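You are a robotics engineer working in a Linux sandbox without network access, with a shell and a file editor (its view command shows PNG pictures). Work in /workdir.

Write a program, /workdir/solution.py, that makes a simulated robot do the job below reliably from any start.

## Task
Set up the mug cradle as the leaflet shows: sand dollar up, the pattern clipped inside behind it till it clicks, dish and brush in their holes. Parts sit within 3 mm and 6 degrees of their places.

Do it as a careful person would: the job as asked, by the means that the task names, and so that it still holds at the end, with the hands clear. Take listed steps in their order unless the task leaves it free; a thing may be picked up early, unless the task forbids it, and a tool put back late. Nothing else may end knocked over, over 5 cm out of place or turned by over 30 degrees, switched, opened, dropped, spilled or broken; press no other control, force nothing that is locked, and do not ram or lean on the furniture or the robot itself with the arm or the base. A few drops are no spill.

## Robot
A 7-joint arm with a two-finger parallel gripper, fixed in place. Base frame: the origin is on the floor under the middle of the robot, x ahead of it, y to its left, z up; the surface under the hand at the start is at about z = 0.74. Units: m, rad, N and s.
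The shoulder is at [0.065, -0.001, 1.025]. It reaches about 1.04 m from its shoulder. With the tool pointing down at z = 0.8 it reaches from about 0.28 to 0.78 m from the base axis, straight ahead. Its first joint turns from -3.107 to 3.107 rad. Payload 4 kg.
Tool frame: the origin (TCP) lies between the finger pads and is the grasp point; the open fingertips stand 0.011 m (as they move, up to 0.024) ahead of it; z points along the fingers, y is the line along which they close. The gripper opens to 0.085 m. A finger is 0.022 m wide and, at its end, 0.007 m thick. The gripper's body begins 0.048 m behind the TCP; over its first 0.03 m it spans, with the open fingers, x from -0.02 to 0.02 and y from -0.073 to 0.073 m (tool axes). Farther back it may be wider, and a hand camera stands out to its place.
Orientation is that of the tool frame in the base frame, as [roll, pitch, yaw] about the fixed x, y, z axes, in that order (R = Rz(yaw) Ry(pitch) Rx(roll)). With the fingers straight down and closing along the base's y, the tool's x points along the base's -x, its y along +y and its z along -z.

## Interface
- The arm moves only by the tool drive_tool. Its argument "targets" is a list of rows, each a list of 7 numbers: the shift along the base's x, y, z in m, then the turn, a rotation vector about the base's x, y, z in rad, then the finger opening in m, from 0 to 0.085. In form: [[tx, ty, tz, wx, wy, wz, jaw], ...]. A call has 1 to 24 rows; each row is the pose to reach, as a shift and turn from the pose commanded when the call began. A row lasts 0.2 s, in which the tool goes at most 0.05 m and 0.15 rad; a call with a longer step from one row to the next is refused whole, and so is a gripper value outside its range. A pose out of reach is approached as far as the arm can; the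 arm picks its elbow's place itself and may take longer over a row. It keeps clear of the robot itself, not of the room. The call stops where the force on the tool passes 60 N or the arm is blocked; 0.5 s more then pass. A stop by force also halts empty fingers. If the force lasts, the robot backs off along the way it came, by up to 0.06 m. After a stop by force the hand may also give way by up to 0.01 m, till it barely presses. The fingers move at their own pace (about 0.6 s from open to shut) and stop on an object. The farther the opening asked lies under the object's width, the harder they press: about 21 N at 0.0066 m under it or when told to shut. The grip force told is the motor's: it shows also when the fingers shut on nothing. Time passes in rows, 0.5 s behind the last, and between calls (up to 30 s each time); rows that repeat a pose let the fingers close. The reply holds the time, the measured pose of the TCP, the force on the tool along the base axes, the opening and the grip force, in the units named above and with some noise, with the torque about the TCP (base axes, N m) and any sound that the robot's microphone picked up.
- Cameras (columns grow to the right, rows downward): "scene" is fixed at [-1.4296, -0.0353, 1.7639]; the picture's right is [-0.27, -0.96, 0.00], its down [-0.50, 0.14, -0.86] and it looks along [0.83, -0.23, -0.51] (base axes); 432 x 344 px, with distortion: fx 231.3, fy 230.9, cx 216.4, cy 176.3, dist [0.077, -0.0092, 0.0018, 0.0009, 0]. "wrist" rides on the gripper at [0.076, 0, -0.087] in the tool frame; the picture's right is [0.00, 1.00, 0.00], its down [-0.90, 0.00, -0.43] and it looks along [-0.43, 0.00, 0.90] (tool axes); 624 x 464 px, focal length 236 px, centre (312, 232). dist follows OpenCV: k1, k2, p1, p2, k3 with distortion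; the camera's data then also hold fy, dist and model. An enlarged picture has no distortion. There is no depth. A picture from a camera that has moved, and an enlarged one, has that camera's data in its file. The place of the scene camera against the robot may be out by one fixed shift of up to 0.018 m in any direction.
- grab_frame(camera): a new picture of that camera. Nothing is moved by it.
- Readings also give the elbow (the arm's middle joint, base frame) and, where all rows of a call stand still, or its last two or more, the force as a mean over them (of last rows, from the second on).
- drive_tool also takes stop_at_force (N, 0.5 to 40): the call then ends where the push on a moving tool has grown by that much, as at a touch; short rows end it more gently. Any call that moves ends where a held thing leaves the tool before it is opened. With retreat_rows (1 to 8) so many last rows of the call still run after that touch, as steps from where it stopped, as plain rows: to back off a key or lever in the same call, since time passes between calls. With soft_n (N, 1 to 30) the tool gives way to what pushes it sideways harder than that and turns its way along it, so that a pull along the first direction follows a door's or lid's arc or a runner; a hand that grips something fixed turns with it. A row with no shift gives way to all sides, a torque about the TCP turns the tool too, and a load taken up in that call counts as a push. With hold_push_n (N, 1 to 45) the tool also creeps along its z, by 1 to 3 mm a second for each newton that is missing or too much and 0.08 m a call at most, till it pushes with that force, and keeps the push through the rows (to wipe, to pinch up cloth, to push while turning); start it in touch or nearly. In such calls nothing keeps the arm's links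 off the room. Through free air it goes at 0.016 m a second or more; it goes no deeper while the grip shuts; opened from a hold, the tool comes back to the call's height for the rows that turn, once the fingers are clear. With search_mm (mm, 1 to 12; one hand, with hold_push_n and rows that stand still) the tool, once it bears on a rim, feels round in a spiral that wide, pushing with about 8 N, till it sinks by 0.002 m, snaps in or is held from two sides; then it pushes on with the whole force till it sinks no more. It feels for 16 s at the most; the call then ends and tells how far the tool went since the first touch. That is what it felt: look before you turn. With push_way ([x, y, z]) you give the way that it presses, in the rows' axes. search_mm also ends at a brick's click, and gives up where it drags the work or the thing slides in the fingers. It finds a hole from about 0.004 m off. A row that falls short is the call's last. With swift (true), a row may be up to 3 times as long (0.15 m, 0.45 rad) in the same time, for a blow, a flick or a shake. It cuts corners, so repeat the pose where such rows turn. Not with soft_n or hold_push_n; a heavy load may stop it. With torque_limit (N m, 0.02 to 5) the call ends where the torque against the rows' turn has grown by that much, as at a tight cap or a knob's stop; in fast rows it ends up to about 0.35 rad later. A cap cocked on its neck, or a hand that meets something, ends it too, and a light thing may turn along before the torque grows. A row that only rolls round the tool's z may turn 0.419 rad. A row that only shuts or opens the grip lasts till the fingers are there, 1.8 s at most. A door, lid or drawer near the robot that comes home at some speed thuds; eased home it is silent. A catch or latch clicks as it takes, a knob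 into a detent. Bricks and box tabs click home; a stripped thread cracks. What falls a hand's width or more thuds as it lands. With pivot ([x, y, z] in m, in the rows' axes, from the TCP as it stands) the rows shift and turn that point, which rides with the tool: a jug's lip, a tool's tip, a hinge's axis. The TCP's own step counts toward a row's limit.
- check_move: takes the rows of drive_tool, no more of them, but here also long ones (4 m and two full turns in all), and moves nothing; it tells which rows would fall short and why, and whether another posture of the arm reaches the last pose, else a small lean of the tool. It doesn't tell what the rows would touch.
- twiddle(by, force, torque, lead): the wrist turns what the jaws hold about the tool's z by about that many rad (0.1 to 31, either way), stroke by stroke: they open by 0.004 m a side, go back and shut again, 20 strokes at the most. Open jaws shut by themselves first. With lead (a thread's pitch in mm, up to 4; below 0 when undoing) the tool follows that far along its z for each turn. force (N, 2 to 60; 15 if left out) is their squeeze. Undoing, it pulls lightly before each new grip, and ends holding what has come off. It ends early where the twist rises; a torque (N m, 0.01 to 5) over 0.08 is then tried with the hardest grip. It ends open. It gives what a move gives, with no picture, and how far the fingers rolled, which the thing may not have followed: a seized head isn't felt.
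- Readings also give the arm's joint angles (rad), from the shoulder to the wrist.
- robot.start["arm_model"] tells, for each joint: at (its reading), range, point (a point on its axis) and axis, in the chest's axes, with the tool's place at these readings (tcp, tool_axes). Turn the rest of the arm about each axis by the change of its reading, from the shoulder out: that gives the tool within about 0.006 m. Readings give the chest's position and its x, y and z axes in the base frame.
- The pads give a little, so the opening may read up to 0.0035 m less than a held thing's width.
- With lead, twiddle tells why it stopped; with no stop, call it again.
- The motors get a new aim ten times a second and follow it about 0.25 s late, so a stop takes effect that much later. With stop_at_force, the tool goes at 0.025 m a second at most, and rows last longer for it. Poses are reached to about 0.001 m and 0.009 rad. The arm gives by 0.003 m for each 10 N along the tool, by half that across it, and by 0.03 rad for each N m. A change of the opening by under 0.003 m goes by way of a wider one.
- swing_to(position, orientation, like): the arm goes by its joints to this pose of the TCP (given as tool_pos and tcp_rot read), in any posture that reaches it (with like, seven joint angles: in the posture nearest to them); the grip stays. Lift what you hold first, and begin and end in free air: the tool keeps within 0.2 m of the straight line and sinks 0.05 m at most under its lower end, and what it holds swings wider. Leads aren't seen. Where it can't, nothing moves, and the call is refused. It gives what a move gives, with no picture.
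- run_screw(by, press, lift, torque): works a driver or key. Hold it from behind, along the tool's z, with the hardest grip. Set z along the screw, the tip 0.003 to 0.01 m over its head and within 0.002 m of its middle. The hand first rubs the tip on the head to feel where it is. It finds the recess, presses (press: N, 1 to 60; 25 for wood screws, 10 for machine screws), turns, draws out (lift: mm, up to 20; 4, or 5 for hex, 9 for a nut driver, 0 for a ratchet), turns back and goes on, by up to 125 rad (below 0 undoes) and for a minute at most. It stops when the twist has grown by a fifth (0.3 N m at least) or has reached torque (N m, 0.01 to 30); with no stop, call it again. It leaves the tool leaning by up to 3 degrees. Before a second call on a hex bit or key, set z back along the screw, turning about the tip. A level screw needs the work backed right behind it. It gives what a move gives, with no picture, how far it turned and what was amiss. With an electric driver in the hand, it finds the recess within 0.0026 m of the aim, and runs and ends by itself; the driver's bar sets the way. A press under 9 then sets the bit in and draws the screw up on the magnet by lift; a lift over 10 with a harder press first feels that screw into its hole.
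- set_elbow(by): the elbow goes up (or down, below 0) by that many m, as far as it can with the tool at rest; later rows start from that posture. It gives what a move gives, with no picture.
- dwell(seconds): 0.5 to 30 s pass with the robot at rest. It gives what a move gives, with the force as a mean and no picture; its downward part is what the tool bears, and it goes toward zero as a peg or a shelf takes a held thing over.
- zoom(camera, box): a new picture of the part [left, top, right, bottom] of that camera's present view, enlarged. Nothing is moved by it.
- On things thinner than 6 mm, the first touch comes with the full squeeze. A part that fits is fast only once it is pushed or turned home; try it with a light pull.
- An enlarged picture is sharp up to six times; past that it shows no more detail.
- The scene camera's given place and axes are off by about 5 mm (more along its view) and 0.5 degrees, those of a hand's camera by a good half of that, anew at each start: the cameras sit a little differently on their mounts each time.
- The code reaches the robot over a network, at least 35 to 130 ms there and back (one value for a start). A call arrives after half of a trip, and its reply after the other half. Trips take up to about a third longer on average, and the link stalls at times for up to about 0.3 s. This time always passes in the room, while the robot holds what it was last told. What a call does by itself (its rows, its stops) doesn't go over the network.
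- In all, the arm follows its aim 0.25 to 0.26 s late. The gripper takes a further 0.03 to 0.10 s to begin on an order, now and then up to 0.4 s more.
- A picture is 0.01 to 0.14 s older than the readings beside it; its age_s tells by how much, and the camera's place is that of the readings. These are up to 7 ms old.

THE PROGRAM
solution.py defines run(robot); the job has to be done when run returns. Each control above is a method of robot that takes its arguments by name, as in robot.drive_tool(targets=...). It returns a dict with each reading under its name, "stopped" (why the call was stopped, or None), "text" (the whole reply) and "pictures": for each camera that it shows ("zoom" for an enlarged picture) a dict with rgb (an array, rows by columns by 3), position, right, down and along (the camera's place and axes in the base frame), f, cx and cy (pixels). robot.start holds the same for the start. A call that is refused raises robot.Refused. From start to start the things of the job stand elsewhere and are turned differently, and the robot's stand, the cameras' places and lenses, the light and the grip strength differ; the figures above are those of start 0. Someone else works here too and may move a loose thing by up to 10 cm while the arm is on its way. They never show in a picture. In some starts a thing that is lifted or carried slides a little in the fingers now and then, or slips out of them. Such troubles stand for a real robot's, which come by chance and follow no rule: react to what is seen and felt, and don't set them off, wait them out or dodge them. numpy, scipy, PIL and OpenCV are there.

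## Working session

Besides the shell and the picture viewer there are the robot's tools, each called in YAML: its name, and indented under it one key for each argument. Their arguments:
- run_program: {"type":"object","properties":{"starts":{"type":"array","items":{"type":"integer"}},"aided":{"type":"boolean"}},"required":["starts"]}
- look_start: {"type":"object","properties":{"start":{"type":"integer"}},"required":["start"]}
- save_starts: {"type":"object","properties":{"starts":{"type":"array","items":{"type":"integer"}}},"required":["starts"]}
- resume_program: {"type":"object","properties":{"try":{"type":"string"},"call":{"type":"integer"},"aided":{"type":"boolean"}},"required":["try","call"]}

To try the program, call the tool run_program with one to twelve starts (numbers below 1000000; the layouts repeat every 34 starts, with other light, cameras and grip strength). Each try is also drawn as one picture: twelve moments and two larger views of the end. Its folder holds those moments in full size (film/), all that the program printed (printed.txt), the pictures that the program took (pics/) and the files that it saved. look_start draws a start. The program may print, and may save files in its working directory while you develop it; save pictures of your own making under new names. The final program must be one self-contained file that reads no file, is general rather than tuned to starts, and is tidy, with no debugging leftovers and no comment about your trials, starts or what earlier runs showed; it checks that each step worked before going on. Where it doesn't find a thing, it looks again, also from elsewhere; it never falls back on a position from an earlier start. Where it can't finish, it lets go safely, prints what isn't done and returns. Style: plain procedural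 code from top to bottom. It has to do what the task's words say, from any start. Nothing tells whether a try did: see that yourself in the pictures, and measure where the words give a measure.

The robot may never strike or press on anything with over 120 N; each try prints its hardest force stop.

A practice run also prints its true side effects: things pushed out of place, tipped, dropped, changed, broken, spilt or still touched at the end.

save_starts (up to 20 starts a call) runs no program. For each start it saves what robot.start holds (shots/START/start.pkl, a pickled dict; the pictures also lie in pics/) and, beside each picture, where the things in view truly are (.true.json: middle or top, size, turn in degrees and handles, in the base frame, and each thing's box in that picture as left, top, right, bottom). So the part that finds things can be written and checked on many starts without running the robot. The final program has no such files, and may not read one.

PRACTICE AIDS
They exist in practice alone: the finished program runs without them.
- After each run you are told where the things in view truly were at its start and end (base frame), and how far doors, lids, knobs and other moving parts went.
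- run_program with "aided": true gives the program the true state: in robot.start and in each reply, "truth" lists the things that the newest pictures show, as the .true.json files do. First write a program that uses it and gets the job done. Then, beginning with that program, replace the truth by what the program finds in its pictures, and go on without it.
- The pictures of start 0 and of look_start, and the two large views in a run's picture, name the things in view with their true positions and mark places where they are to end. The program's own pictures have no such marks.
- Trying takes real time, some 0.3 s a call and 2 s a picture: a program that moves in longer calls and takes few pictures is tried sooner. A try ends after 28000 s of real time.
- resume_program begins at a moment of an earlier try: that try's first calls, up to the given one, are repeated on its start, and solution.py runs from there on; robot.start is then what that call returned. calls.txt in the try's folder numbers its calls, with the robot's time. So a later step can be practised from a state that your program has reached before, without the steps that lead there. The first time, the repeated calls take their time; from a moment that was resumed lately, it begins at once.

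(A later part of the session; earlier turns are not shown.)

run_program:
  starts: [19,21,22,23,25,29,32,33]
  aided: true

```text
start 19: the program ran to its end; ended at 457 s after 256 calls; force stops 0; side effects: none; picture: runs/038_start19/film.png
truly, at the start (base frame, m): cradle base middle [0.352, 0.451, 0.75], turned -45.0 degrees; notched saddle middle [0.033, 0.715, 0.779], turned -27.0 degrees; red peg middle [0.126, 0.6, 0.787], turned -27.0 degrees; notched saddle middle [0.086, 0.688, 0.779], turned -27.0 degrees; red peg middle [0.18, 0.707, 0.787], turned -27.0 degrees; frosted glass mug middle [0.548, 0.289, 0.805], turned -27.0 degrees; paint dish middle [0.506, 0.184, 0.77], turned -47.0 degrees; chubby blue brush middle [0.57, 0.121, 0.821], turned -47.0 degrees; pattern clip middle [0.702, 0.262, 0.816], turned -47.0 degrees; cradle parts board middle [0.095, 0.683, 0.749], turned -27.0 degrees
truly, at the end (base frame, m): cradle base middle [0.352, 0.451, 0.75], turned -45.0 degrees; notched saddle middle [0.344, 0.443, 0.783], turned -45.0 degrees; red peg middle [0.279, 0.507, 0.791], turned -53.0 degrees; notched saddle middle [0.307, 0.48, 0.783], turned -45.0 degrees; red peg middle [0.395, 0.519, 0.791], turned -53.0 degrees; frosted glass mug middle [0.333, 0.482, 0.837], turned -135.0 degrees; paint dish middle [0.379, 0.354, 0.762], turned -153.0 degrees; chubby blue brush middle [0.463, 0.424, 0.825], turned -32.0 degrees; pattern clip middle [0.332, 0.454, 0.889], turned -135.0 degrees; cradle parts board middle [0.095, 0.683, 0.749], turned -27.0 degrees
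The cradle is set up.

start 21: the program ran to its end; ended at 450 s after 263 calls; force stops 0; side effects: none; picture: runs/038_start21/film.png
truly, at the start (base frame, m): cradle base middle [0.423, 0.451, 0.75], turned -45.0 degrees; notched saddle middle [0.14, 0.734, 0.779], turned -49.0 degrees; red peg middle [0.184, 0.593, 0.787], turned -49.0 degrees; notched saddle middle [0.179, 0.689, 0.779], turned -49.0 degrees; red peg middle [0.274, 0.672, 0.787], turned -49.0 degrees; frosted glass mug middle [0.627, 0.309, 0.805], turned -55.0 degrees; paint dish middle [0.568, 0.186, 0.77], turned -51.0 degrees; chubby blue brush middle [0.629, 0.12, 0.821], turned -51.0 degrees; pattern clip middle [0.769, 0.252, 0.816], turned -51.0 degrees; mug board middle [0.638, 0.243, 0.789], turned -51.0 degrees
truly, at the end (base frame, m): cradle base middle [0.423, 0.451, 0.75], turned -45.0 degrees; notched saddle middle [0.414, 0.442, 0.783], turned 135.0 degrees; red peg middle [0.466, 0.518, 0.791], turned -74.0 degrees; notched saddle middle [0.378, 0.479, 0.783], turned -45.0 degrees; red peg middle [0.35, 0.508, 0.791], turned -74.0 degrees; frosted glass mug middle [0.403, 0.483, 0.837], turned -135.0 degrees; paint dish middle [0.45, 0.354, 0.762], turned -157.0 degrees; chubby blue brush middle [0.534, 0.425, 0.825], turned -35.0 degrees; pattern clip middle [0.402, 0.455, 0.889], turned -135.0 degrees; cradle parts board middle [0.186, 0.681, 0.749], turned -49.0 degrees
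The cradle is set up.

start 22: the program ran to its end; ended at 612 s after 368 calls; force stops 0; side effects: none; picture: runs/038_start22/film.png
truly, at the start (base frame, m): cradle base middle [0.31, 0.47, 0.75], turned -46.0 degrees; notched saddle middle [-0.009, 0.751, 0.779], turned -38.0 degrees; red peg middle [0.06, 0.62, 0.787], turned -38.0 degrees; notched saddle middle [0.038, 0.714, 0.779], turned -38.0 degrees; red peg middle [0.134, 0.714, 0.787], turned -38.0 degrees; frosted glass mug middle [0.497, 0.315, 0.805], turned -28.0 degrees; paint dish middle [0.452, 0.21, 0.77], turned -48.0 degrees; chubby blue brush middle [0.516, 0.146, 0.821], turned -48.0 degrees; pattern clip middle [0.649, 0.285, 0.816], turned -48.0 degrees; cradle parts board middle [0.046, 0.708, 0.749], turned -38.0 degrees
truly, at the end (base frame, m): cradle base middle [0.31, 0.47, 0.75], turned -46.0 degrees; notched saddle middle [0.301, 0.462, 0.783], turned 134.0 degrees; red peg middle [0.354, 0.537, 0.791], turned -64.0 degrees; notched saddle middle [0.265, 0.499, 0.783], turned -46.0 degrees; red peg middle [0.237, 0.528, 0.791], turned -64.0 degrees; frosted glass mug middle [0.291, 0.501, 0.837], turned -136.0 degrees; paint dish middle [0.335, 0.372, 0.762], turned -154.0 degrees; chubby blue brush middle [0.422, 0.441, 0.825], turned -33.0 degrees; pattern clip middle [0.29, 0.473, 0.889], turned -136.0 degrees; cradle parts board middle [0.045, 0.708, 0.749], turned -38.0 degrees
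Trouble: the mug does not come down into its place.
Trouble: the mug does not come down into its place.
Trouble: the mug does not come down into its place.
Trouble: the mug does not come down into its place.
The cradle is set up.

start 23: the program ran to its end; ended at 460 s after 270 calls; force stops 0; side effects: none; picture: runs/038_start23/film.png
truly, at the start (base frame, m): cradle base middle [0.387, 0.416, 0.75], turned -45.0 degrees; notched saddle middle [0.106, 0.687, 0.779], turned -58.0 degrees; red peg middle [0.127, 0.541, 0.787], turned -58.0 degrees; notched saddle middle [0.138, 0.636, 0.779], turned -58.0 degrees; red peg middle [0.229, 0.604, 0.787], turned -58.0 degrees; frosted glass mug middle [0.548, 0.235, 0.805], turned -25.0 degrees; paint dish middle [0.51, 0.128, 0.77], turned -45.0 degrees; chubby blue brush middle [0.578, 0.068, 0.821], turned -45.0 degrees; pattern clip middle [0.703, 0.214, 0.816], turned -45.0 degrees; cradle parts board middle [0.143, 0.628, 0.749], turned -58.0 degrees
truly, at the end (base frame, m): cradle base middle [0.387, 0.416, 0.75], turned -45.0 degrees; notched saddle middle [0.379, 0.407, 0.783], turned 135.0 degrees; red peg middle [0.43, 0.483, 0.791], turned -103.0 degrees; notched saddle middle [0.342, 0.444, 0.783], turned -45.0 degrees; red peg middle [0.315, 0.472, 0.791], turned -83.0 degrees; frosted glass mug middle [0.368, 0.447, 0.837], turned -135.0 degrees; paint dish middle [0.415, 0.318, 0.762], turned -150.0 degrees; chubby blue brush middle [0.499, 0.389, 0.825], turned -30.0 degrees; pattern clip middle [0.367, 0.419, 0.889], turned -135.0 degrees; cradle parts board middle [0.143, 0.628, 0.749], turned -58.0 degrees
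The cradle is set up.

start 25: the program ran to its end; ended at 499 s after 292 calls; force stops 0; side effects: none; picture: runs/038_start25/film.png
truly, at the start (base frame, m): cradle base middle [0.458, 0.416, 0.75], turned -45.0 degrees; notched saddle middle [0.192, 0.673, 0.779], turned -56.0 degrees; red peg middle [0.217, 0.527, 0.787], turned -56.0 degrees; notched saddle middle [0.226, 0.623, 0.779], turned -56.0 degrees; red peg middle [0.317, 0.594, 0.787], turned -56.0 degrees; frosted glass mug middle [0.628, 0.229, 0.805], turned -27.0 degrees; paint dish middle [0.587, 0.122, 0.77], turned -47.0 degrees; chubby blue brush middle [0.652, 0.06, 0.821], turned -47.0 degrees; pattern clip middle [0.782, 0.203, 0.816], turned -47.0 degrees; cradle parts board middle [0.231, 0.614, 0.749], turned -56.0 degrees
truly, at the end (base frame, m): cradle base middle [0.458, 0.416, 0.75], turned -45.0 degrees; notched saddle middle [0.45, 0.407, 0.783], turned 135.0 degrees; red peg middle [0.5, 0.483, 0.791], turned -82.0 degrees; notched saddle middle [0.413, 0.444, 0.783], turned -45.0 degrees; red peg middle [0.385, 0.472, 0.791], turned -91.0 degrees; frosted glass mug middle [0.439, 0.447, 0.837], turned -135.0 degrees; paint dish middle [0.485, 0.318, 0.762], turned -112.0 degrees; chubby blue brush middle [0.57, 0.389, 0.825], turned -32.0 degrees; pattern clip middle [0.438, 0.419, 0.889], turned -135.0 degrees; cradle parts board middle [0.231, 0.614, 0.749], turned -56.0 degrees
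Trouble: the clip did not stay on the rim.
The cradle is set up.

start 29: the program ran to its end; ended at 464 s after 259 calls; force stops 0; side effects: none; picture: runs/038_start29/film.png
truly, at the start (base frame, m): cradle base middle [0.317, 0.416, 0.75], turned -45.0 degrees; notched saddle middle [0.052, 0.656, 0.779], turned -48.0 degrees; notched saddle middle [0.092, 0.612, 0.779], turned -48.0 degrees; red peg middle [0.187, 0.596, 0.787], turned -48.0 degrees; frosted glass mug middle [0.49, 0.244, 0.805], turned -31.0 degrees; paint dish middle [0.442, 0.141, 0.77], turned -51.0 degrees; chubby blue brush middle [0.502, 0.074, 0.821], turned -51.0 degrees; pattern clip middle [0.642, 0.207, 0.816], turned -51.0 degrees; mug board middle [0.511, 0.198, 0.789], turned -51.0 degrees; leaflet middle [0.549, 0.625, 0.873], turned -51.0 degrees
truly, at the end (base frame, m): cradle base middle [0.317, 0.416, 0.75], turned -45.0 degrees; notched saddle middle [0.271, 0.444, 0.783], turned -45.0 degrees; red peg middle [0.359, 0.484, 0.791], turned -73.0 degrees; notched saddle middle [0.308, 0.407, 0.783], turned -45.0 degrees; red peg middle [0.243, 0.472, 0.791], turned -53.0 degrees; frosted glass mug middle [0.297, 0.447, 0.837], turned -135.0 degrees; paint dish middle [0.344, 0.318, 0.762], turned -136.0 degrees; chubby blue brush middle [0.428, 0.39, 0.825], turned -35.0 degrees; pattern clip middle [0.296, 0.419, 0.889], turned -135.0 degrees; cradle parts board middle [0.099, 0.604, 0.749], turned -48.0 degrees
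The cradle is set up.

start 32: the program ran to its end; ended at 1328 s after 716 calls; force stops 0; side effects: none; picture: runs/038_start32/film.png
truly, at the start (base frame, m): cradle base middle [0.352, 0.451, 0.75], turned -45.0 degrees; notched saddle middle [0.043, 0.69, 0.779], turned -31.0 degrees; red peg middle [0.127, 0.569, 0.787], turned -31.0 degrees; notched saddle middle [0.094, 0.659, 0.779], turned -31.0 degrees; red peg middle [0.189, 0.671, 0.787], turned -31.0 degrees; frosted glass mug middle [0.536, 0.29, 0.805], turned -25.0 degrees; paint dish middle [0.498, 0.182, 0.77], turned -45.0 degrees; chubby blue brush middle [0.566, 0.122, 0.821], turned -45.0 degrees; pattern clip middle [0.691, 0.269, 0.816], turned -45.0 degrees; mug board middle [0.562, 0.246, 0.789], turned -45.0 degrees
truly, at the end (base frame, m): cradle base middle [0.352, 0.451, 0.75], turned -45.0 degrees; notched saddle middle [0.344, 0.443, 0.783], turned -45.0 degrees; red peg middle [0.395, 0.518, 0.791], turned -36.0 degrees; notched saddle middle [0.307, 0.479, 0.783], turned -45.0 degrees; red peg middle [0.279, 0.508, 0.791], turned -16.0 degrees; frosted glass mug middle [0.334, 0.481, 0.837], turned -135.0 degrees; paint dish middle [0.379, 0.353, 0.762], turned -150.0 degrees; chubby blue brush middle [0.451, 0.481, 0.766], turned 14.0 degrees; pattern clip middle [0.334, 0.453, 0.889], turned -135.0 degrees; leaflet middle [0.57, 0.676, 0.873], turned -43.0 degrees; mug board middle [0.562, 0.246, 0.789], turned -45.0 degrees; cradle parts board middle [0.103, 0.654, 0.749], turned -31.0 degrees
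Trouble: the rear saddle slipped out of the fingers.
Trouble: the front saddle slipped out of the fingers.
Trouble: the front saddle is not where it was.
Trouble: the front saddle is not where it was.
Trouble: the brush slipped out of the fingers.
Trouble: the brush slipped out of the fingers.
solution.py:1863: UserWarning: Gimbal lock detected. Setting third angle to zero since it is not possible to uniquely determine all angles.
  def dbg(*a): _TXT.append(f"[c{len(_LOG)} v{len(_VIEWS)-1}] "+' '.join(pp(x) if isinstance(x,np.ndarray) and x.shape==(4,4) else (f'{x:.4g}' if isinstance(x,(float,np.floating)) else str(x)) for x in a))
Trouble: the cradle base is nowhere in sight.
Trouble: the cradle base is nowhere in sight.
Trouble: the cradle base is nowhere in sight.
Trouble: the cradle base is nowhere in sight.
Trouble: the cradle base is nowhere in sight.
Not done: brush.

start 33: the program ran to its end; ended at 466 s after 266 calls; force stops 0; side effects: none; picture: runs/038_start33/film.png
truly, at the start (base frame, m): cradle base middle [0.409, 0.438, 0.75], turned -134.0 degrees; notched saddle middle [0.081, 0.664, 0.779], turned -44.0 degrees; red peg middle [0.135, 0.526, 0.787], turned -44.0 degrees; notched saddle middle [0.124, 0.622, 0.779], turned -44.0 degrees; red peg middle [0.219, 0.612, 0.787], turned -44.0 degrees; frosted glass mug middle [0.545, 0.278, 0.805], turned -35.0 degrees; paint dish middle [0.503, 0.157, 0.77], turned -49.0 degrees; chubby blue brush middle [0.566, 0.092, 0.821], turned -49.0 degrees; pattern clip middle [0.701, 0.23, 0.816], turned -49.0 degrees; cradle parts board middle [0.131, 0.615, 0.749], turned -44.0 degrees
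truly, at the end (base frame, m): cradle base middle [0.409, 0.438, 0.75], turned -134.0 degrees; notched saddle middle [0.401, 0.446, 0.783], turned -134.0 degrees; red peg middle [0.477, 0.396, 0.791], turned -119.0 degrees; notched saddle middle [0.437, 0.483, 0.783], turned -135.0 degrees; frosted glass mug middle [0.44, 0.457, 0.837], turned 136.0 degrees; paint dish middle [0.311, 0.41, 0.762], turned 36.0 degrees; chubby blue brush middle [0.384, 0.325, 0.825], turned -42.0 degrees; pattern clip middle [0.412, 0.458, 0.889], turned 136.0 degrees; leaflet middle [0.603, 0.654, 0.873], turned -41.0 degrees; cradle parts board middle [0.13, 0.615, 0.749], turned -45.0 degrees
truly, parts that move: brown carton back bottom flap turns from 90 (shut) to 0 (open) degrees: 0 at the start, 0 to 0 on the way, 0 at the end
The cradle is set up.
```

```bash
cd /workdir && python3 sm.py 038
```

```text
038_start19 rs2 fs2 fp2 hp2 m c p cm d2 b2 Fmax 4@197
      st0 pt0 st0 pt0 mug(-35.4,8.5)t83 dt0 bt0 clip(-16.3,-12.0)t83
038_start21 rs2 fs3 fp2 hp2 m c p cm d2 b2 Fmax 4@117
      st0 pt0 st0 pt0 mug(-36.8,8.5)t83 dt0 bt0 clip(-17.7,-12.0)t83
038_start22 rs2 fs3 fp3 hp2 m <c131 v35 mug does not come down int> <c140 v38 mug does not come down int> m <c179 v50 mug does not come down int> <c188 v53 mug does not come down int> m c p cm d3 b3 Fmax 21@186
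      st0 pt0 st0 pt0 mug(-35.5,7.9)t83 dt0 bt0 clip(-16.1,-12.3)t83
038_start23 rs3 fs3 fp2 hp2 m c p cm d2 b2 Fmax 4@128
      st0 pt0 st0 pt0 mug(-35.4,8.5)t83 dt0 bt0 clip(-16.3,-12.0)t83
038_start25 rs2 fs10 fp2 hp2 m c p <c187 v50 clip did not stay on the r> p cm d2 b2 Fmax 6@50
      st0 pt0 st0 pt0 mug(-35.4,8.5)t83 dt0 bt0 clip(-16.3,-12.0)t83
038_start29 rs2 fs2 fp2 hp2 m c p cm d2 b2 Fmax 4@112
      st0 pt0 st0 pt0 mug(-36.1,7.8)t83 dt0 bt0 clip(-17.0,-12.7)t83
038_start32 rs <c26 v12 rear saddle slipped out of> rs2 fs <c62 v21 front saddle slipped out o> fs^ fs <c109 v37 front saddle is not where > fs^ fs <c158 v53 front saddle is not where > fs^ fs3 fp2 hp2 fs3 m c p d2 b <c410 v123 brush slipped out of the f> b <c431 v130 brush slipped out of the f> b22 b <c566 v155 REFUSED swing_to it found > <c568 v155 REFUSED swing_to it found > <c574 v157 cradle base is nowhere in > b <c611 v167 REFUSED swing_to it found > <c613 v167 REFUSED swing_to it found > <c619 v169 cradle base is nowhere in > <c630 v171 REFUSED swing_to it found > <c632 v171 REFUSED swing_to it found > <c638 v173 cradle base is nowhere in > b <c676 v184 REFUSED swing_to it found > <c678 v184 REFUSED swing_to it found > <c684 v186 cradle base is nowhere in > <c695 v188 REFUSED swing_to it found > <c697 v188 REFUSED swing_to it found > <c703 v190 cradle base is nowhere in > Fmax 4@308
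      st0 pt0 st0 pt0 mug(-33.9,8.5)t83 dt0 bt88 clip(-14.1,-11.3)t83
038_start33 rs2 fs2 fp5 hp2 m c <c155 v43 REFUSED swing_to it found > p cm d2 b2 Fmax 4@120
      st0 pt0 st0 pt0 mug(-35.2,9.1)t83 dt0 bt0 clip(-16.5,-11.7)t83
```

```bash
cd /workdir && ls && wc -l src/* && cat build.sh && cat src/60_travel.py src/65_survey.py
```

```text
build.sh
cal0.py
cal1.py
clip.pkl
clipfit.py
dev.py
drop.py
e.py
ev.py
exp1.py
exp2.py
exp3.py
exp4.py
exp5.py
exp6.py
exp7.py
exp8.py
exp9.py
expa.py
expc.py
k0.txt
k1.txt
kin.py
lg.sh
lib0.py
meas.py
mkres.py
mont.py
pics
rec.py
res.py
runs
shots
show.py
sm.py
solution.py
src
src_ctx3
src_ctx4
src_ctx4b
src_old
start0
sub.py
t.py
t2.py
t3.py
t4.py
tm.py
truth.py
x.py
  108 src/10_geometry.py
  109 src/20_models.py
  160 src/30_arm.py
  146 src/40_camera.py
   77 src/50_base.py
  127 src/55_outline.py
  167 src/56_spot.py
  152 src/60_travel.py
  177 src/65_survey.py
  195 src/70_grips.py
  437 src/80_steps.py
 1855 total
#!/bin/bash
cd /workdir; cat src/[0-9]*.py "$@" rec.py > solution.py; python3 -c "import solution"
# ---------------------------------------------------------------- moving through free air

def obstacles(skip=()):
    clouds = [apply(pose, surface_points(KINDS[name])) for name, pose in state["seen"].items() if name not in skip]
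    return np.vstack(clouds + [np.zeros((1, 3))])


def hand_boxes(opening):
    """Boxes round fingers, knuckles, palm, camera and wrist, as low and high corners in the tool frame."""
    half, tip = opening / 2, fingertip(opening)
    wide = 0.06 + 0.15 * opening
    return np.array([[(-0.011, half, tip - 0.04), (0.011, half + 0.011, tip)],
                     [(-0.011, -half - 0.011, tip - 0.04), (0.011, -half, tip)],
                     [(-0.018, half, -0.048), (0.018, half + 0.031, tip - 0.038)],
                     [(-0.018, -half - 0.031, -0.048), (0.018, -half, tip - 0.038)],
                     [(-0.02, -wide, -0.11), (0.02, wide, -0.048)],
                     [(-0.038, -0.045, -0.15), (0.038, 0.045, -0.075)],
                     [(0.03, -0.045, -0.135), (0.098, 0.045, -0.075)],
                     [(-0.045, -0.045, -0.36), (0.045, 0.045, -0.15)]])


def headroom(points):
    """The height of points over the boards, and over the leaflet that leans behind the cradle."""
    offset = points - state["middle"]
    behind, aside = offset @ state["back"], offset @ np.cross(Z, state["back"])
    leaflet = np.clip((behind - 0.17) * 1.37, 0, 0.28) * (abs(aside) < 0.28)
    return points[..., 2] - state["table"] - np.maximum(leaflet, BOARD_THICK)


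def clearance(tool, opening, cloud, gripping=False):
    """How far the hand stays from the cloud and from what lies under it.

    The fingers may come nearer than the rest, and for gripping they may go down to the table.
    """
    boxes = hand_boxes(opening)
    corners = apply(tool, boxes[:, np.indices((2, 2, 2)).reshape(3, -1).T, np.arange(3)])
    heights = headroom(corners)
    if gripping:
        heights[:4] = corners[:4, :, 2] - state["table"]
    room = np.minimum(box_distances(boxes, apply(inverse(tool), cloud)), heights.min(1))
    return min(4 * max(room[:2].min(), 0), room[:2].min() + 8 * MM, room[2:].min())


def loaded_clearance(tool, cloud):
    """The clearance of the hand together with what it holds."""
    room = clearance(tool, max(state["opening"], state["jaw"]), cloud)
    if state["held"]:
        load, part = surface_points(KINDS[state["held"]]), tool @ state["grip"]
        bounds = np.array([[piece.min(0), piece.max(0)] for piece in body(KINDS[state["held"]])])
        room = min(room, box_distances(bounds, apply(inverse(part), cloud)).min(), headroom(apply(part, load)).min())
    return room


def path_clearance(path):
    cloud = obstacles()
    return np.array([loaded_clearance(forward(joints)[0], cloud) for joints in path])


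def raised(joints, height):
    """A posture like the given one with the TCP at least that high, drawn in or out as reach demands."""
    tool = forward(joints)[0]
    if tool[2, 3] >= height:
        return joints
    outward = unit((tool[:3, 3] - state["shoulder"]) * [1, 1, 0])
    for pull in (0, -0.03, 0.03, -0.06, 0.06, -0.1, -0.15):
        found = solve_joints(shift(Z * (height - tool[2, 3]) + outward * pull) @ tool, joints)
        if found is not None and found[3] > 0.3:
            return found
    return joints


def joint_path(corners, pace):
    """Postures through the corners, a row apart, with a gentle start and end."""
    fine = np.vstack([np.linspace(a, b, 12) for a, b in zip(corners, corners[1:])])
    tools = [forward(joints)[0] for joints in fine]
    steps = np.array([gap(a, b) for a, b in zip(tools, tools[1:])]) / [0.044, 0.135]
    rows = np.r_[0, np.cumsum(np.maximum(steps.max(1), abs(np.diff(fine, axis=0)).max(1) / 0.15))] / pace
    count = int(np.ceil(rows[-1])) + 2
    speed = np.minimum(1, np.minimum(np.arange(1, count + 1), np.arange(count, 0, -1)) / 3)
    marks = np.cumsum(speed) / speed.sum() * rows[-1]
    return np.column_stack([np.interp(marks, rows, column) for column in fine.T])


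def raise_elbow(robot):
    if abs(state["joints"][2] * np.sin(state["joints"][1])) > 0.4:
        check_hold(note(robot.set_elbow(by=0.3)))


def swing(robot, poses, path):
    """Follows a path by the joints, in stages; a stage that the robot refuses is driven instead."""
    ends = np.linspace(-1, len(path) - 1, len(path) // 8 + 2).astype(int)
    for last, row in zip(ends, ends[1:]):
        orientation = Rotation.from_matrix(poses[row][:3, :3]).as_euler("xyz").tolist()
        try:
            reply = note(robot.swing_to(position=poses[row][:3, 3].tolist(), orientation=orientation, like=path[row].tolist()))
            state["aim"] = state["tool"] if reply["stopped"] else poses[row]
            check_hold(reply)
        except robot.Refused:
            reply = drive(robot, line(state["aim"], poses[last + 1]) + poses[last + 2:row + 1])
        if reply["stopped"]:
            raise Trouble("the arm met something on its way")


def travel(robot, pose, joints):
    """Takes the tool over everything on the table to a pose, arriving in the given posture."""
    raise_elbow(robot)
    start, best = state["joints"], (-1, None)
    ends = path_clearance([start, joints])
    for height in (0, 0.2, 0.26, 0.32, 0.38):
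        level = state["table"] + height
        path = joint_path([start, raised(start, level), raised(joints, level), joints], 0.8 if state["held"] else 1)
        tips = np.array([forward(q)[0][:3, 3] for q in path])
        away = np.linalg.norm(tips[:, None] - [state["tool"][:3, 3], pose[:3, 3]], axis=2)
        margin = np.min(path_clearance(path) - np.minimum(0.04, (ends + 0.2 * away).min(1) - 0.003))
        if margin > best[0]:
            best = (margin, path)
        if margin > 0:
            break
    path = best[1]
    poses = [forward(q)[0] for q in path[:-1]] + [pose]
    dbg("travel", len(path), height, best[0], joints)
    if start[5] * joints[5] < 0:
        swing(robot, poses, path)
    elif drive(robot, poses + [pose] * 2)["stopped"]:
        raise Trouble("the arm met something on its way")
    elif gap(state["tool"], pose) @ np.array([1, 0.1]) > 0.006 or abs(state["joints"] - joints)[4:].max() > 2:
        nearest = int(np.argmin([gap(state["tool"], p) @ np.array([1, 0.3]) for p in poses]))
        swing(robot, poses[nearest:], path[nearest:])


def effort(joints, origin):
    """The cost of going to a posture from another."""
    return strain(joints) + 0.15 * abs(joints - origin).max() + 0.6 * (joints[5] * origin[5] < 0)


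def look_from(robot, place, target, roll=None):
    """Brings the camera to a place, or as near to it as it reaches, facing the target."""
    sight = inverse(frame(state["eye"][:3, 3], [-0.2, 0, 1], X))
    cloud, best = obstacles(), (np.inf, None, None)
    for pull in (0, 0.04, -0.04, 0.08, -0.08, 0.12, 0.18, -0.14, 0.26):
        origin = place - heading(bearing(place)) * pull
        for angle in np.arange(-180, 180, 20) * DEG:
            cost = 12 * abs(pull) + (0 if roll is None else abs(angle - roll))
            tool = frame(origin, target - origin, heading(bearing(place) + angle)) @ sight
            if cost < best[0] and loaded_clearance(tool, cloud) > 0.03:
                for joints in postures(tool):
                    best = min(best, (cost + effort(joints, state["joints"]), tool, joints), key=lambda way: way[0])
    if best[1] is None:
        raise Trouble("no place to look from is in reach")
    travel(robot, best[1], best[2])


# ---------------------------------------------------------------- looking round

def base_corners():
    return apply(state["base"], box((-0.15, 0.15), (-0.12, 0.12), (0,)))


def part_corners(name, pose, margin=0.015):
    points = np.vstack(body(KINDS[name]))
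    return apply(pose, box(*zip(points.min(0) - margin, points.max(0) + margin)))


def area(middle, half):
    return np.r_[middle[:2], state["table"]] + np.vstack([ring(half, 0), ring(half, 0.11)])


def look_round(robot, middle, height, points):
    """Three pictures of the points: from either side of the middle and from that high over it."""
    side = np.cross(Z, heading(bearing(middle)))
    side *= 1 if (state["tool"][:3, 3] - middle) @ side > 0 else -1
    views = []
    for lean in (1, 0, -1):
        offset = 0.6 * lean * side + (0.1 - 0.5 * abs(lean)) * heading(bearing(middle)) + Z
        look_from(robot, middle + height * offset, middle)
        views.append(snap(robot, points))
    return views


def overview(robot, middle):
    """A wide picture from high up, with the row of boards running across it."""
    look_from(robot, middle - 0.1 * heading(bearing(middle)) + 0.48 * Z, middle, 0)
    return snap(robot)


def first_sight(robot):
    """Looks for the cradle base until it is seen; gives a wide picture with the base in its middle."""
    first = bearing(state["tool"][:3, 3])
    guesses = [heading(first + degrees * DEG) * 0.55 + Z * (TABLE + BASE_THICK) for degrees in (0, -35, 35, -70, 70)]
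    pose, score = spot_base(snap(robot))
    for guess in [pose[:3, 3]] * (score > 0.5) + guesses:
        state.update(middle=guess, back=heading(bearing(guess)))
        view = overview(robot, guess)
        pose, share = fit_base([view], spot_base(view)[0])
        dbg("first sight", score, pose, share)
        if share > 0.55:
            state.update(base=pose, middle=pose[:3, 3], back=heading(bearing(pose[:3, 3])))
            return view if np.linalg.norm(pose[:3, 3] - guess) < 0.06 else overview(robot, pose[:3, 3])
    raise Trouble("the cradle base is nowhere in sight")


def note_row():
    """The row of boards tells where the leaflet leans."""
    ends = [[state["seen"][name][:3, 3] for name in names if name in state["seen"]] for names in (PARTS[:4], PARTS[4:])]
    if all(ends):
        first, second = (np.mean(end, 0) for end in ends)
        back = unit(np.cross(first - second, Z))
        state.update(middle=np.r_[(first + second)[:2] / 2, TABLE + BASE_THICK], back=back * np.sign(back @ state["back"]))


def survey(robot):
    """Finds the base, from it the camera's true place on the hand, and the parts on the boards beside it."""
    first_sight(robot)
    middle, side = state["middle"], np.cross(Z, state["back"])
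    boards = {way: middle + 0.32 * way * side + 0.02 * state["back"] for way in (-1, 1)}
    base_views = [snap(robot, base_corners())]
    board_views = {way: [snap(robot, area(board, 0.22))] for way, board in boards.items()}
    for way, board in boards.items():
        look_from(robot, middle + 0.14 * way * side + 0.28 * Z, middle, -way * 80 * DEG)
        base_views.append(snap(robot, base_corners()))
        look_from(robot, board - 0.06 * heading(bearing(board)) + 0.38 * Z, board, 0)
        base_views.append(snap(robot, base_corners()))
        board_views[way].append(snap(robot, area(board, 0.22)))
    state["base"], share = fit_base(base_views, state["base"], (14, 10, 7, 4, 2, 1.5), calibrate=True)
    dbg("base", state["base"], share, state["eye"])
    if share < 0.6:
        raise Trouble("the pictures of the cradle base do not agree")
    wood = apply(state["base"], level_grid(np.zeros(3), 0.09, 0.01))
    colour = np.median(sample(base_views[0]["rgb"], project(base_views[0], wood)), (0, 1))
    state["gain"] = (WOOD / colour).astype(np.float32)
    for name in PARTS:
        for way in (1, -1) if KINDS[name] in ("saddle", "peg") else (-1, 1):
            if detect(board_views[way], name, boards[way], 0.22):
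                break
    note_row()


def recheck(views, middle):
    """Looks anew for the wooden parts round a place that are no longer as they were last seen."""
    for name in PARTS[:4]:
        pose = state["seen"].get(name)
        if pose is not None and np.linalg.norm(pose[:2, 3] - middle[:2]) < 0.15 and not mug_in_cradle():
            if fit_part([uncovered(view, [name]) for view in views], KINDS[name], pose, (1, 1, 1, 2, 2, 2))[1] < 0.4:
                state["lost"].add(name)
                detect(views, name, middle, 0.2)


def find(robot, name):
    """Looks for a part, first round its last place and then all over the table."""
    side = np.cross(Z, state["back"])
    places = [state["middle"] + aside * side + behind * state["back"]
              for aside, behind in ((0.32, 0.04), (-0.32, 0.04), (0, 0), (0.55, -0.1), (-0.55, -0.1), (0, -0.15))]
    if name in state["seen"]:
        last = state["seen"][name][:3, 3]
        places = sorted(places + [last], key=lambda place: np.linalg.norm(place - last))
    state["lost"].add(name)
    set_jaw(robot, OPENINGS[KINDS[name]])
    for place in places:
        place = np.r_[place[:2], state["table"] + 0.04]
        views = look_round(robot, place, 0.33, area(place, 0.2))
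        if detect(views, name, place, 0.2):
            return recheck(views, place)
    raise Trouble(f"the {name} is nowhere in sight")


def note_boards(views, middle):
    """Notes the tops of the boards round a fallen part, to keep the fingers off them."""
    ground, votes = level_grid(np.r_[middle[:2], state["table"] + BOARD_THICK], 0.12, 4 * MM), 0
    for view in map(uncovered, views):
        pixels = project(view, ground)
        wood = woodiness(sample(view["rgb"], pixels) * state["gain"]) > 0.99
        votes = votes + (sample(view["free"], pixels) > 0.99) * np.where(wood, 1, -2)
    tops = cv2.morphologyEx(np.uint8(votes > 0), cv2.MORPH_OPEN, np.ones((3, 3)))
    state["boards"] = np.vstack([ground[tops > 0], ground[tops > cv2.erode(tops, None)] - Z * BOARD_THICK * 0.6])


def study(robot, name):
    """Takes a close look at a loose part."""
    pose = state["seen"][name]
    middle = apply(pose, marks(KINDS[name])[0].mean(0))
    points = area(middle, 0.11) if name == "mug" else part_corners(name, pose, 0.025 if upright(pose) else 0.05)
    views = look_round(robot, middle, 0.22, points)
    if not detect(views, name, middle, 0.05):
        state["lost"].add(name)
        raise Trouble(f"the {name} is not where it was")
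    if not upright(state["seen"][name]):
        note_boards(views, middle)


def note_clip_stand():
    """The clip hangs on a steel tongue, or stands on its card and leans on that tongue."""
    clip = state["seen"]["clip"]
    hung = clip[2, 3] > state["table"] + STAND_HEIGHT - 8 * MM
    top = clip[:3, 3] - clip[:3, 1] * (0 if hung else 9.5 * MM)
    state["seen"].setdefault("clip stand", frame([*top[:2], state["table"] + STAND_HEIGHT], Z, clip[:3, 0]))


def over_base(pose):
    return np.all(abs(apply(inverse(state["base"]), pose[:3, 3])[:2]) < BASE_HALF)


def move_base(pose):
    """Notes a new pose of the base, and of the parts that it carries."""
    for name, part in state["seen"].items():
        if over_base(part):
            state["seen"][name] = pose @ inverse(state["base"]) @ part
    state["base"] = pose


def track_base(views):
    """Tells whether the base is seen where expected; pictures from well above also correct its pose."""
    steep = max(towards_camera(view, state["base"], np.zeros(3))[2] for view in views) > 0.75
    pose, share = fit_base([uncovered(view) for view in views], state["base"], (6, 4, 2, 1.5) if steep else (2, 1.5))
    dbg("track base", steep, inverse(state["base"]) @ pose, share)
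    if steep and share > 0.5:
        move_base(pose)
    return share > 0.5


def find_base(robot):
    middle = state["base"][:3, 3]
    views = look_round(robot, middle, 0.38, area(middle, 0.28))
    pose, share = max((fit_base(views, spot_base(view)[0], (10, 6, 4, 2, 1.5)) for view in views), key=lambda fit: fit[1])
    dbg("find base", pose, share)
    if share < 0.35:
        raise Trouble("the cradle base is nowhere in sight")
    move_base(pose)
```

```bash
cd /workdir && cat src/70_grips.py
```

```text
# ---------------------------------------------------------------- choosing a grip

def pinch(kind, point, approach, closing):
    """The tool's pose with the middle of its pads on a point of a part."""
    return frame(point - approach * (fingertip(WIDTHS[kind]) - 0.0185), approach, np.cross(closing, approach))


def rim_grip(angle, slant, flip):
    """Pinches the mug's wall at that angle from the handle, leaning along the rim."""
    outward = heading(angle)
    along, up = np.cross(outward, Z), Z * np.cos(TAPER) + outward * np.sin(TAPER)
    point = (outward * RIM_RADIUS + Z * MUG_HEIGHT + along * 6.5 * MM * np.sin(slant)
             - up * 11 * MM * (np.cos(slant) - abs(np.sin(slant))))
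    return frame(point, -up * np.cos(slant) - along * np.sin(slant), flip * (up * np.sin(slant) - along * np.cos(slant)))


def corner_grips(cost, corner, down, ahead, slant, width, opening):
    """Both grips whose pads reach down to a point with one corner, the hand leaning by the slant towards ahead."""
    approach, across = down * np.cos(slant) + ahead * np.sin(slant), ahead * np.cos(slant) - down * np.sin(slant)
    point = corner + across * 0.011 - approach * fingertip(width)
    return [Grip(cost + 0.8 * (flip < 0), frame(point, approach, flip * across), width, opening) for flip in (1, -1)]


def spare_grips(kind):
    """Grips for a part that has fallen over: a saddle across a horn, a rod with the pads' corners or by its ends."""
    found, width = [], WIDTHS[kind]
    for slant in np.arange(0, 61, 15) * DEG:
        cost = 3 + 4 * (slant - 0.7) ** 2
        for side in (-1, 1) if kind == "saddle" else ():
            corner = np.array([-3.7, (61.5 - 7 * slant) * side, 33.25]) * MM
            found += corner_grips(cost, corner, -X, -side * Y, slant, 0.0665, WIDE)
            for tilt, point in ((slant + 30 * DEG, (0, 0.052 * side, 0.058)), (slant + 105 * DEG, (0, 0.045 * side, 0.015))):
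                pose = pinch(kind, np.array(point), -Z * np.cos(tilt) - side * Y * np.sin(tilt), X)
                found.append(Grip(3 + slant, pose, width, OPENINGS[kind]))
        for rank, height in enumerate((0.068, 0.055, 0.041)) if kind in ("peg", "brush") else ():
            for tight, play in enumerate((0.018, 0.008)):
                corner = Y * (width / 2 - 2.3 * MM) + Z * height
                found += corner_grips(cost + 0.4 * rank + tight, corner, Y, -Z, slant, width, width + play)
        for lag in (11, 6) if kind == "peg" and slant < 1 else ():
            found += corner_grips(6, np.array([15 * slant - lag, 5.7, 41.3]) * MM, Y, X, slant, 0.0826, WIDE)
    return found


@cache
def grips(kind):
    """The ways to hold a part, with the tool's pose in the part's frame, the best first."""
    found, jaws = spare_grips(kind), (WIDTHS[kind], OPENINGS[kind])
    if kind == "mug":
        for angle, way, cost in ((170, 1, 0), (185, 1, 0.1), (155, 1, 0.1), (200, 1, 0.4), (30, -1, 0.6)):
            for slant in range(20, 71, 5):
                found += [Grip(cost + ((slant - 40) / 20) ** 2 + 0.5 * (flip < 0), rim_grip(angle * DEG, way * slant * DEG, flip), *jaws)
                          for flip in (1, -1)]
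    elif kind == "clipped mug":
        found += [grip._replace(pose=CLIP_SEAT @ grip.pose) for grip in grips("clip")]
    elif kind == "clip":
        face = box((0,), np.linspace(-6, 6, 13), np.linspace(2, 16, 15)) * MM
        for corner in (-9, -6, -3, 0, 3):
            for slant in (0, 10, 20, 30, 40, 50, 55, 60, 64, 68, 72, 76):
                for grip in corner_grips(((slant - 40) / 30) ** 2, np.array([0, corner, 2.5]) * MM, -Z, Y, slant * DEG, *jaws):
                    x, _, z = apply(inverse(grip.pose), face).T
                    missed = np.mean((abs(x) > 0.011) | (z > fingertip(grip.width)))
                    found.append(grip._replace(cost=grip.cost + 2 * missed))
    else:
        for tilt in np.arange(-45, 46, 15) * DEG:
            approach = -Z * np.cos(tilt) + Y * np.sin(tilt)
            low = 0.0185 * np.cos(tilt) + 0.011 * abs(np.sin(tilt))
            points = {"saddle": [(0, -0.03, 0.04), (0, 0.03, 0.04)], "peg": [(0, 0, 0.0645)],
                      "brush": [(0, 0, 0.099)], "dish": [(0, 0, 0.0125 + low) - approach * Y * 0.0145]}[kind]
            cost = 1.5 * tilt ** 2 + (0.6 if kind == "peg" else -0.2) * tilt
            found += [Grip(cost + 0.9 * rank, pinch(kind, np.array(point), approach, X), *jaws) for rank, point in enumerate(points)]
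    return sorted(found, key=lambda grip: grip.cost)


def pushes():
    """The ways to set the shut fingertips on the upper edge of the clip's block, like grips."""
    found, jaws = [], (WIDTHS["clip"], OPENINGS["clip"])
    for slant in np.arange(40, 77, 4) * DEG:
        approach, across = Y * np.sin(slant) - Z * np.cos(slant), Y * np.cos(slant) + Z * np.sin(slant)
        point = np.array([0, -7, 17.6]) * MM - approach * fingertip(0)
        found += [Grip(((slant - 56 * DEG) / 0.35) ** 2 + 0.5 * (flip < 0), frame(point, approach, flip * across), *jaws)
                  for flip in (1, -1)]
    return sorted(found, key=lambda push: push.cost)


def likenesses(kind, pose):
    """The poses in which a part is the same as in the given one."""
    ends = [pose] + [pose @ END_FOR_END] * bool(kind == "peg" and pose[2, 2] < 0.5)
    return [end @ turn(Z * 2 * np.pi * k / SYMMETRY[kind]) for end in ends for k in range(SYMMETRY[kind])]


def way_out(kind, pose):
    """Shifts that take the open hand off a part: first out of its grip, then up."""
    first = (pose[:3, 2] if kind in (*MUGS, "clip") else Z) * 0.03
    return [shift(first), shift(first + Z * (0.07 if kind == "brush" else 0.04))]


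def way_in(kind, seat):
    """Shifts at which a held part stops for a look on the way to its seat, the last one first."""
    return [shift((seat[:3, 2] if kind == "clip" else Z) * far) for far in (0.017, 0.08 if kind == "clip" else 0.07)]


def surroundings(name):
    return np.vstack([obstacles([name, *state["lost"]]), state["boards"]])


def reach_options(poses, grip, shifts, cloud):
    """The ways for the hand to be at a grip and at all shifts from it: cost, the part's pose, the last posture."""
    options = []
    for pose in poses:
        room = clearance(pose @ grip.pose, grip.width, cloud, True) if (pose @ grip.pose)[2, 2] < 0.15 else 0
        if room < 4 * MM:
            continue
        tools = [pose @ grip.pose] + [eased(step @ pose @ grip.pose) for step in shifts]
        room = min([room] + [clearance(tool, grip.opening, cloud, True) for tool in tools])
        misses = sum(gap(tools[0], missed) @ np.array([1, 0.05]) < 0.035 for missed in state["misses"])
        for joints in postures(tools[0]) if room > 4 * MM else []:
            cost = 0.005 / room + (0.0055 / room) ** 4 + strain(joints) + (0.3 / joints[3]) ** 6 + 1.5 * misses
            for tool in tools[1:]:
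                joints = joints if joints is None else solve_joints(tool, joints)
            if joints is not None:
                options.append((cost, pose, joints))
    return options


def plan(name, pose, seat, choices):
    """The easiest of the grips that takes a part from a pose to a seat, with the postures over both."""
    kind, cloud, best = KINDS[name], surroundings(name), {"cost": np.inf}
    for grip in choices:
        if grip.cost + 0.5 > best["cost"]:
            break
        picks = reach_options(likenesses(kind, pose), grip, way_out(kind, pose), cloud)
        places = picks and reach_options(likenesses(kind, seat), grip, way_out(kind, seat) + way_in(kind, seat), cloud)
        for pick_cost, start, start_joints in picks:
            for place_cost, end, end_joints in places:
                total = grip.cost + pick_cost + place_cost + effort(start_joints, state["joints"]) + effort(end_joints, start_joints)
                if total < best["cost"]:
                    best = {"cost": total, "grip": grip, "start": start, "start joints": start_joints,
                            "end": inverse(state["base"]) @ end, "end joints": end_joints, "stopover": False}
    return best


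def plan_stopover(name, seat, place):
    """The easiest way to set a part down at a place so that a new grip takes it from there to its seat."""
    kind, cloud, best = KINDS[name], obstacles([name]), {"cost": np.inf}
    for degrees in range(0, 180 if kind == "peg" else 360, 30):
        rest = shift(place) @ turn(Z * degrees * DEG) @ STOPOVERS.get(kind, np.eye(4))
        if depth_outside(body(kind), apply(inverse(rest), cloud)).min() > 8 * MM:
            onward = plan(name, rest, seat, grips(kind))["cost"]
            way = plan(name, state["seen"][name], rest, grips(kind)) if onward < best["cost"] else best
            if way["cost"] + onward < best["cost"]:
                best = {**way, "cost": way["cost"] + onward, "stopover": True}
    return best


def awkwardness(kind, pose, cloud, limit):
    """The cost of the easiest grip on a part in a pose, up to a limit."""
    for grip in grips(kind):
        if grip.cost + 0.5 < limit:
            options = reach_options(likenesses(kind, pose), grip, way_out(kind, pose), cloud)
            limit = min([limit] + [grip.cost + option[0] for option in options])
    return limit


def plan_slide(name):
    """How a fingertip can slide a fallen part to where it is easier to grip: tool pose, shift and posture, or None."""
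    kind, pose, cloud = KINDS[name], state["seen"][name], surroundings(name)
    spots = apply(pose, [(0, y, 0.022) for y in (-0.038, 0.038)] if kind == "saddle" else [Z * 0.025, Z * 0.06])
    outward = heading(bearing(pose[:3, 3] - state["shoulder"]))
    touches = [frame(spot + Z * WIDTHS[kind] / 2, outward * lean - Z, outward) @ turn(Z * roll) @ shift(-Z * fingertip(0))
               for spot in spots for lean in (0, 0.5) for roll in (0, -1.5, 1.5)]
    limit, best = awkwardness(kind, pose, cloud, 40) - 2, None
    for step in [length * heading(degrees * DEG) for length in (0.035, 0.065) for degrees in range(0, 360, 30)]:
        sunk = min(depth_outside(body(kind), apply(inverse(shift(step * k / 3) @ pose), cloud)).min() for k in (1, 2, 3))
        if limit < 5 or sunk < -2.5 * MM:
            continue
        cost = awkwardness(kind, shift(step) @ pose, cloud, limit) + 20 * np.linalg.norm(step)
        for touch in touches if cost < limit else []:
            shifts = [shift(step), shift(step + Z * 0.05), shift(Z * 0.07)]
            for reach, _, joints in reach_options([touch], Grip(0, np.eye(4), 0, 0), shifts, cloud):
                if cost + reach < limit:
                    limit, best = cost + reach, (touch, step, joints)
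    return best


def choose_way(name, seat):
    """A way to bring a part to its seat, or else to a stopover."""
    way = plan(name, state["seen"][name], seat, grips(KINDS[name]))
    for place in [*apply(state["base"], FREE_PLACES), *state["cleared"]]:
        if way["cost"] > 25 and name != "clip":
            way = min(way, plan_stopover(name, seat, place), key=lambda found: found["cost"])
    if way["cost"] == np.inf:
        raise Trouble(f"the {name} cannot be gripped as it lies")
    return way
```

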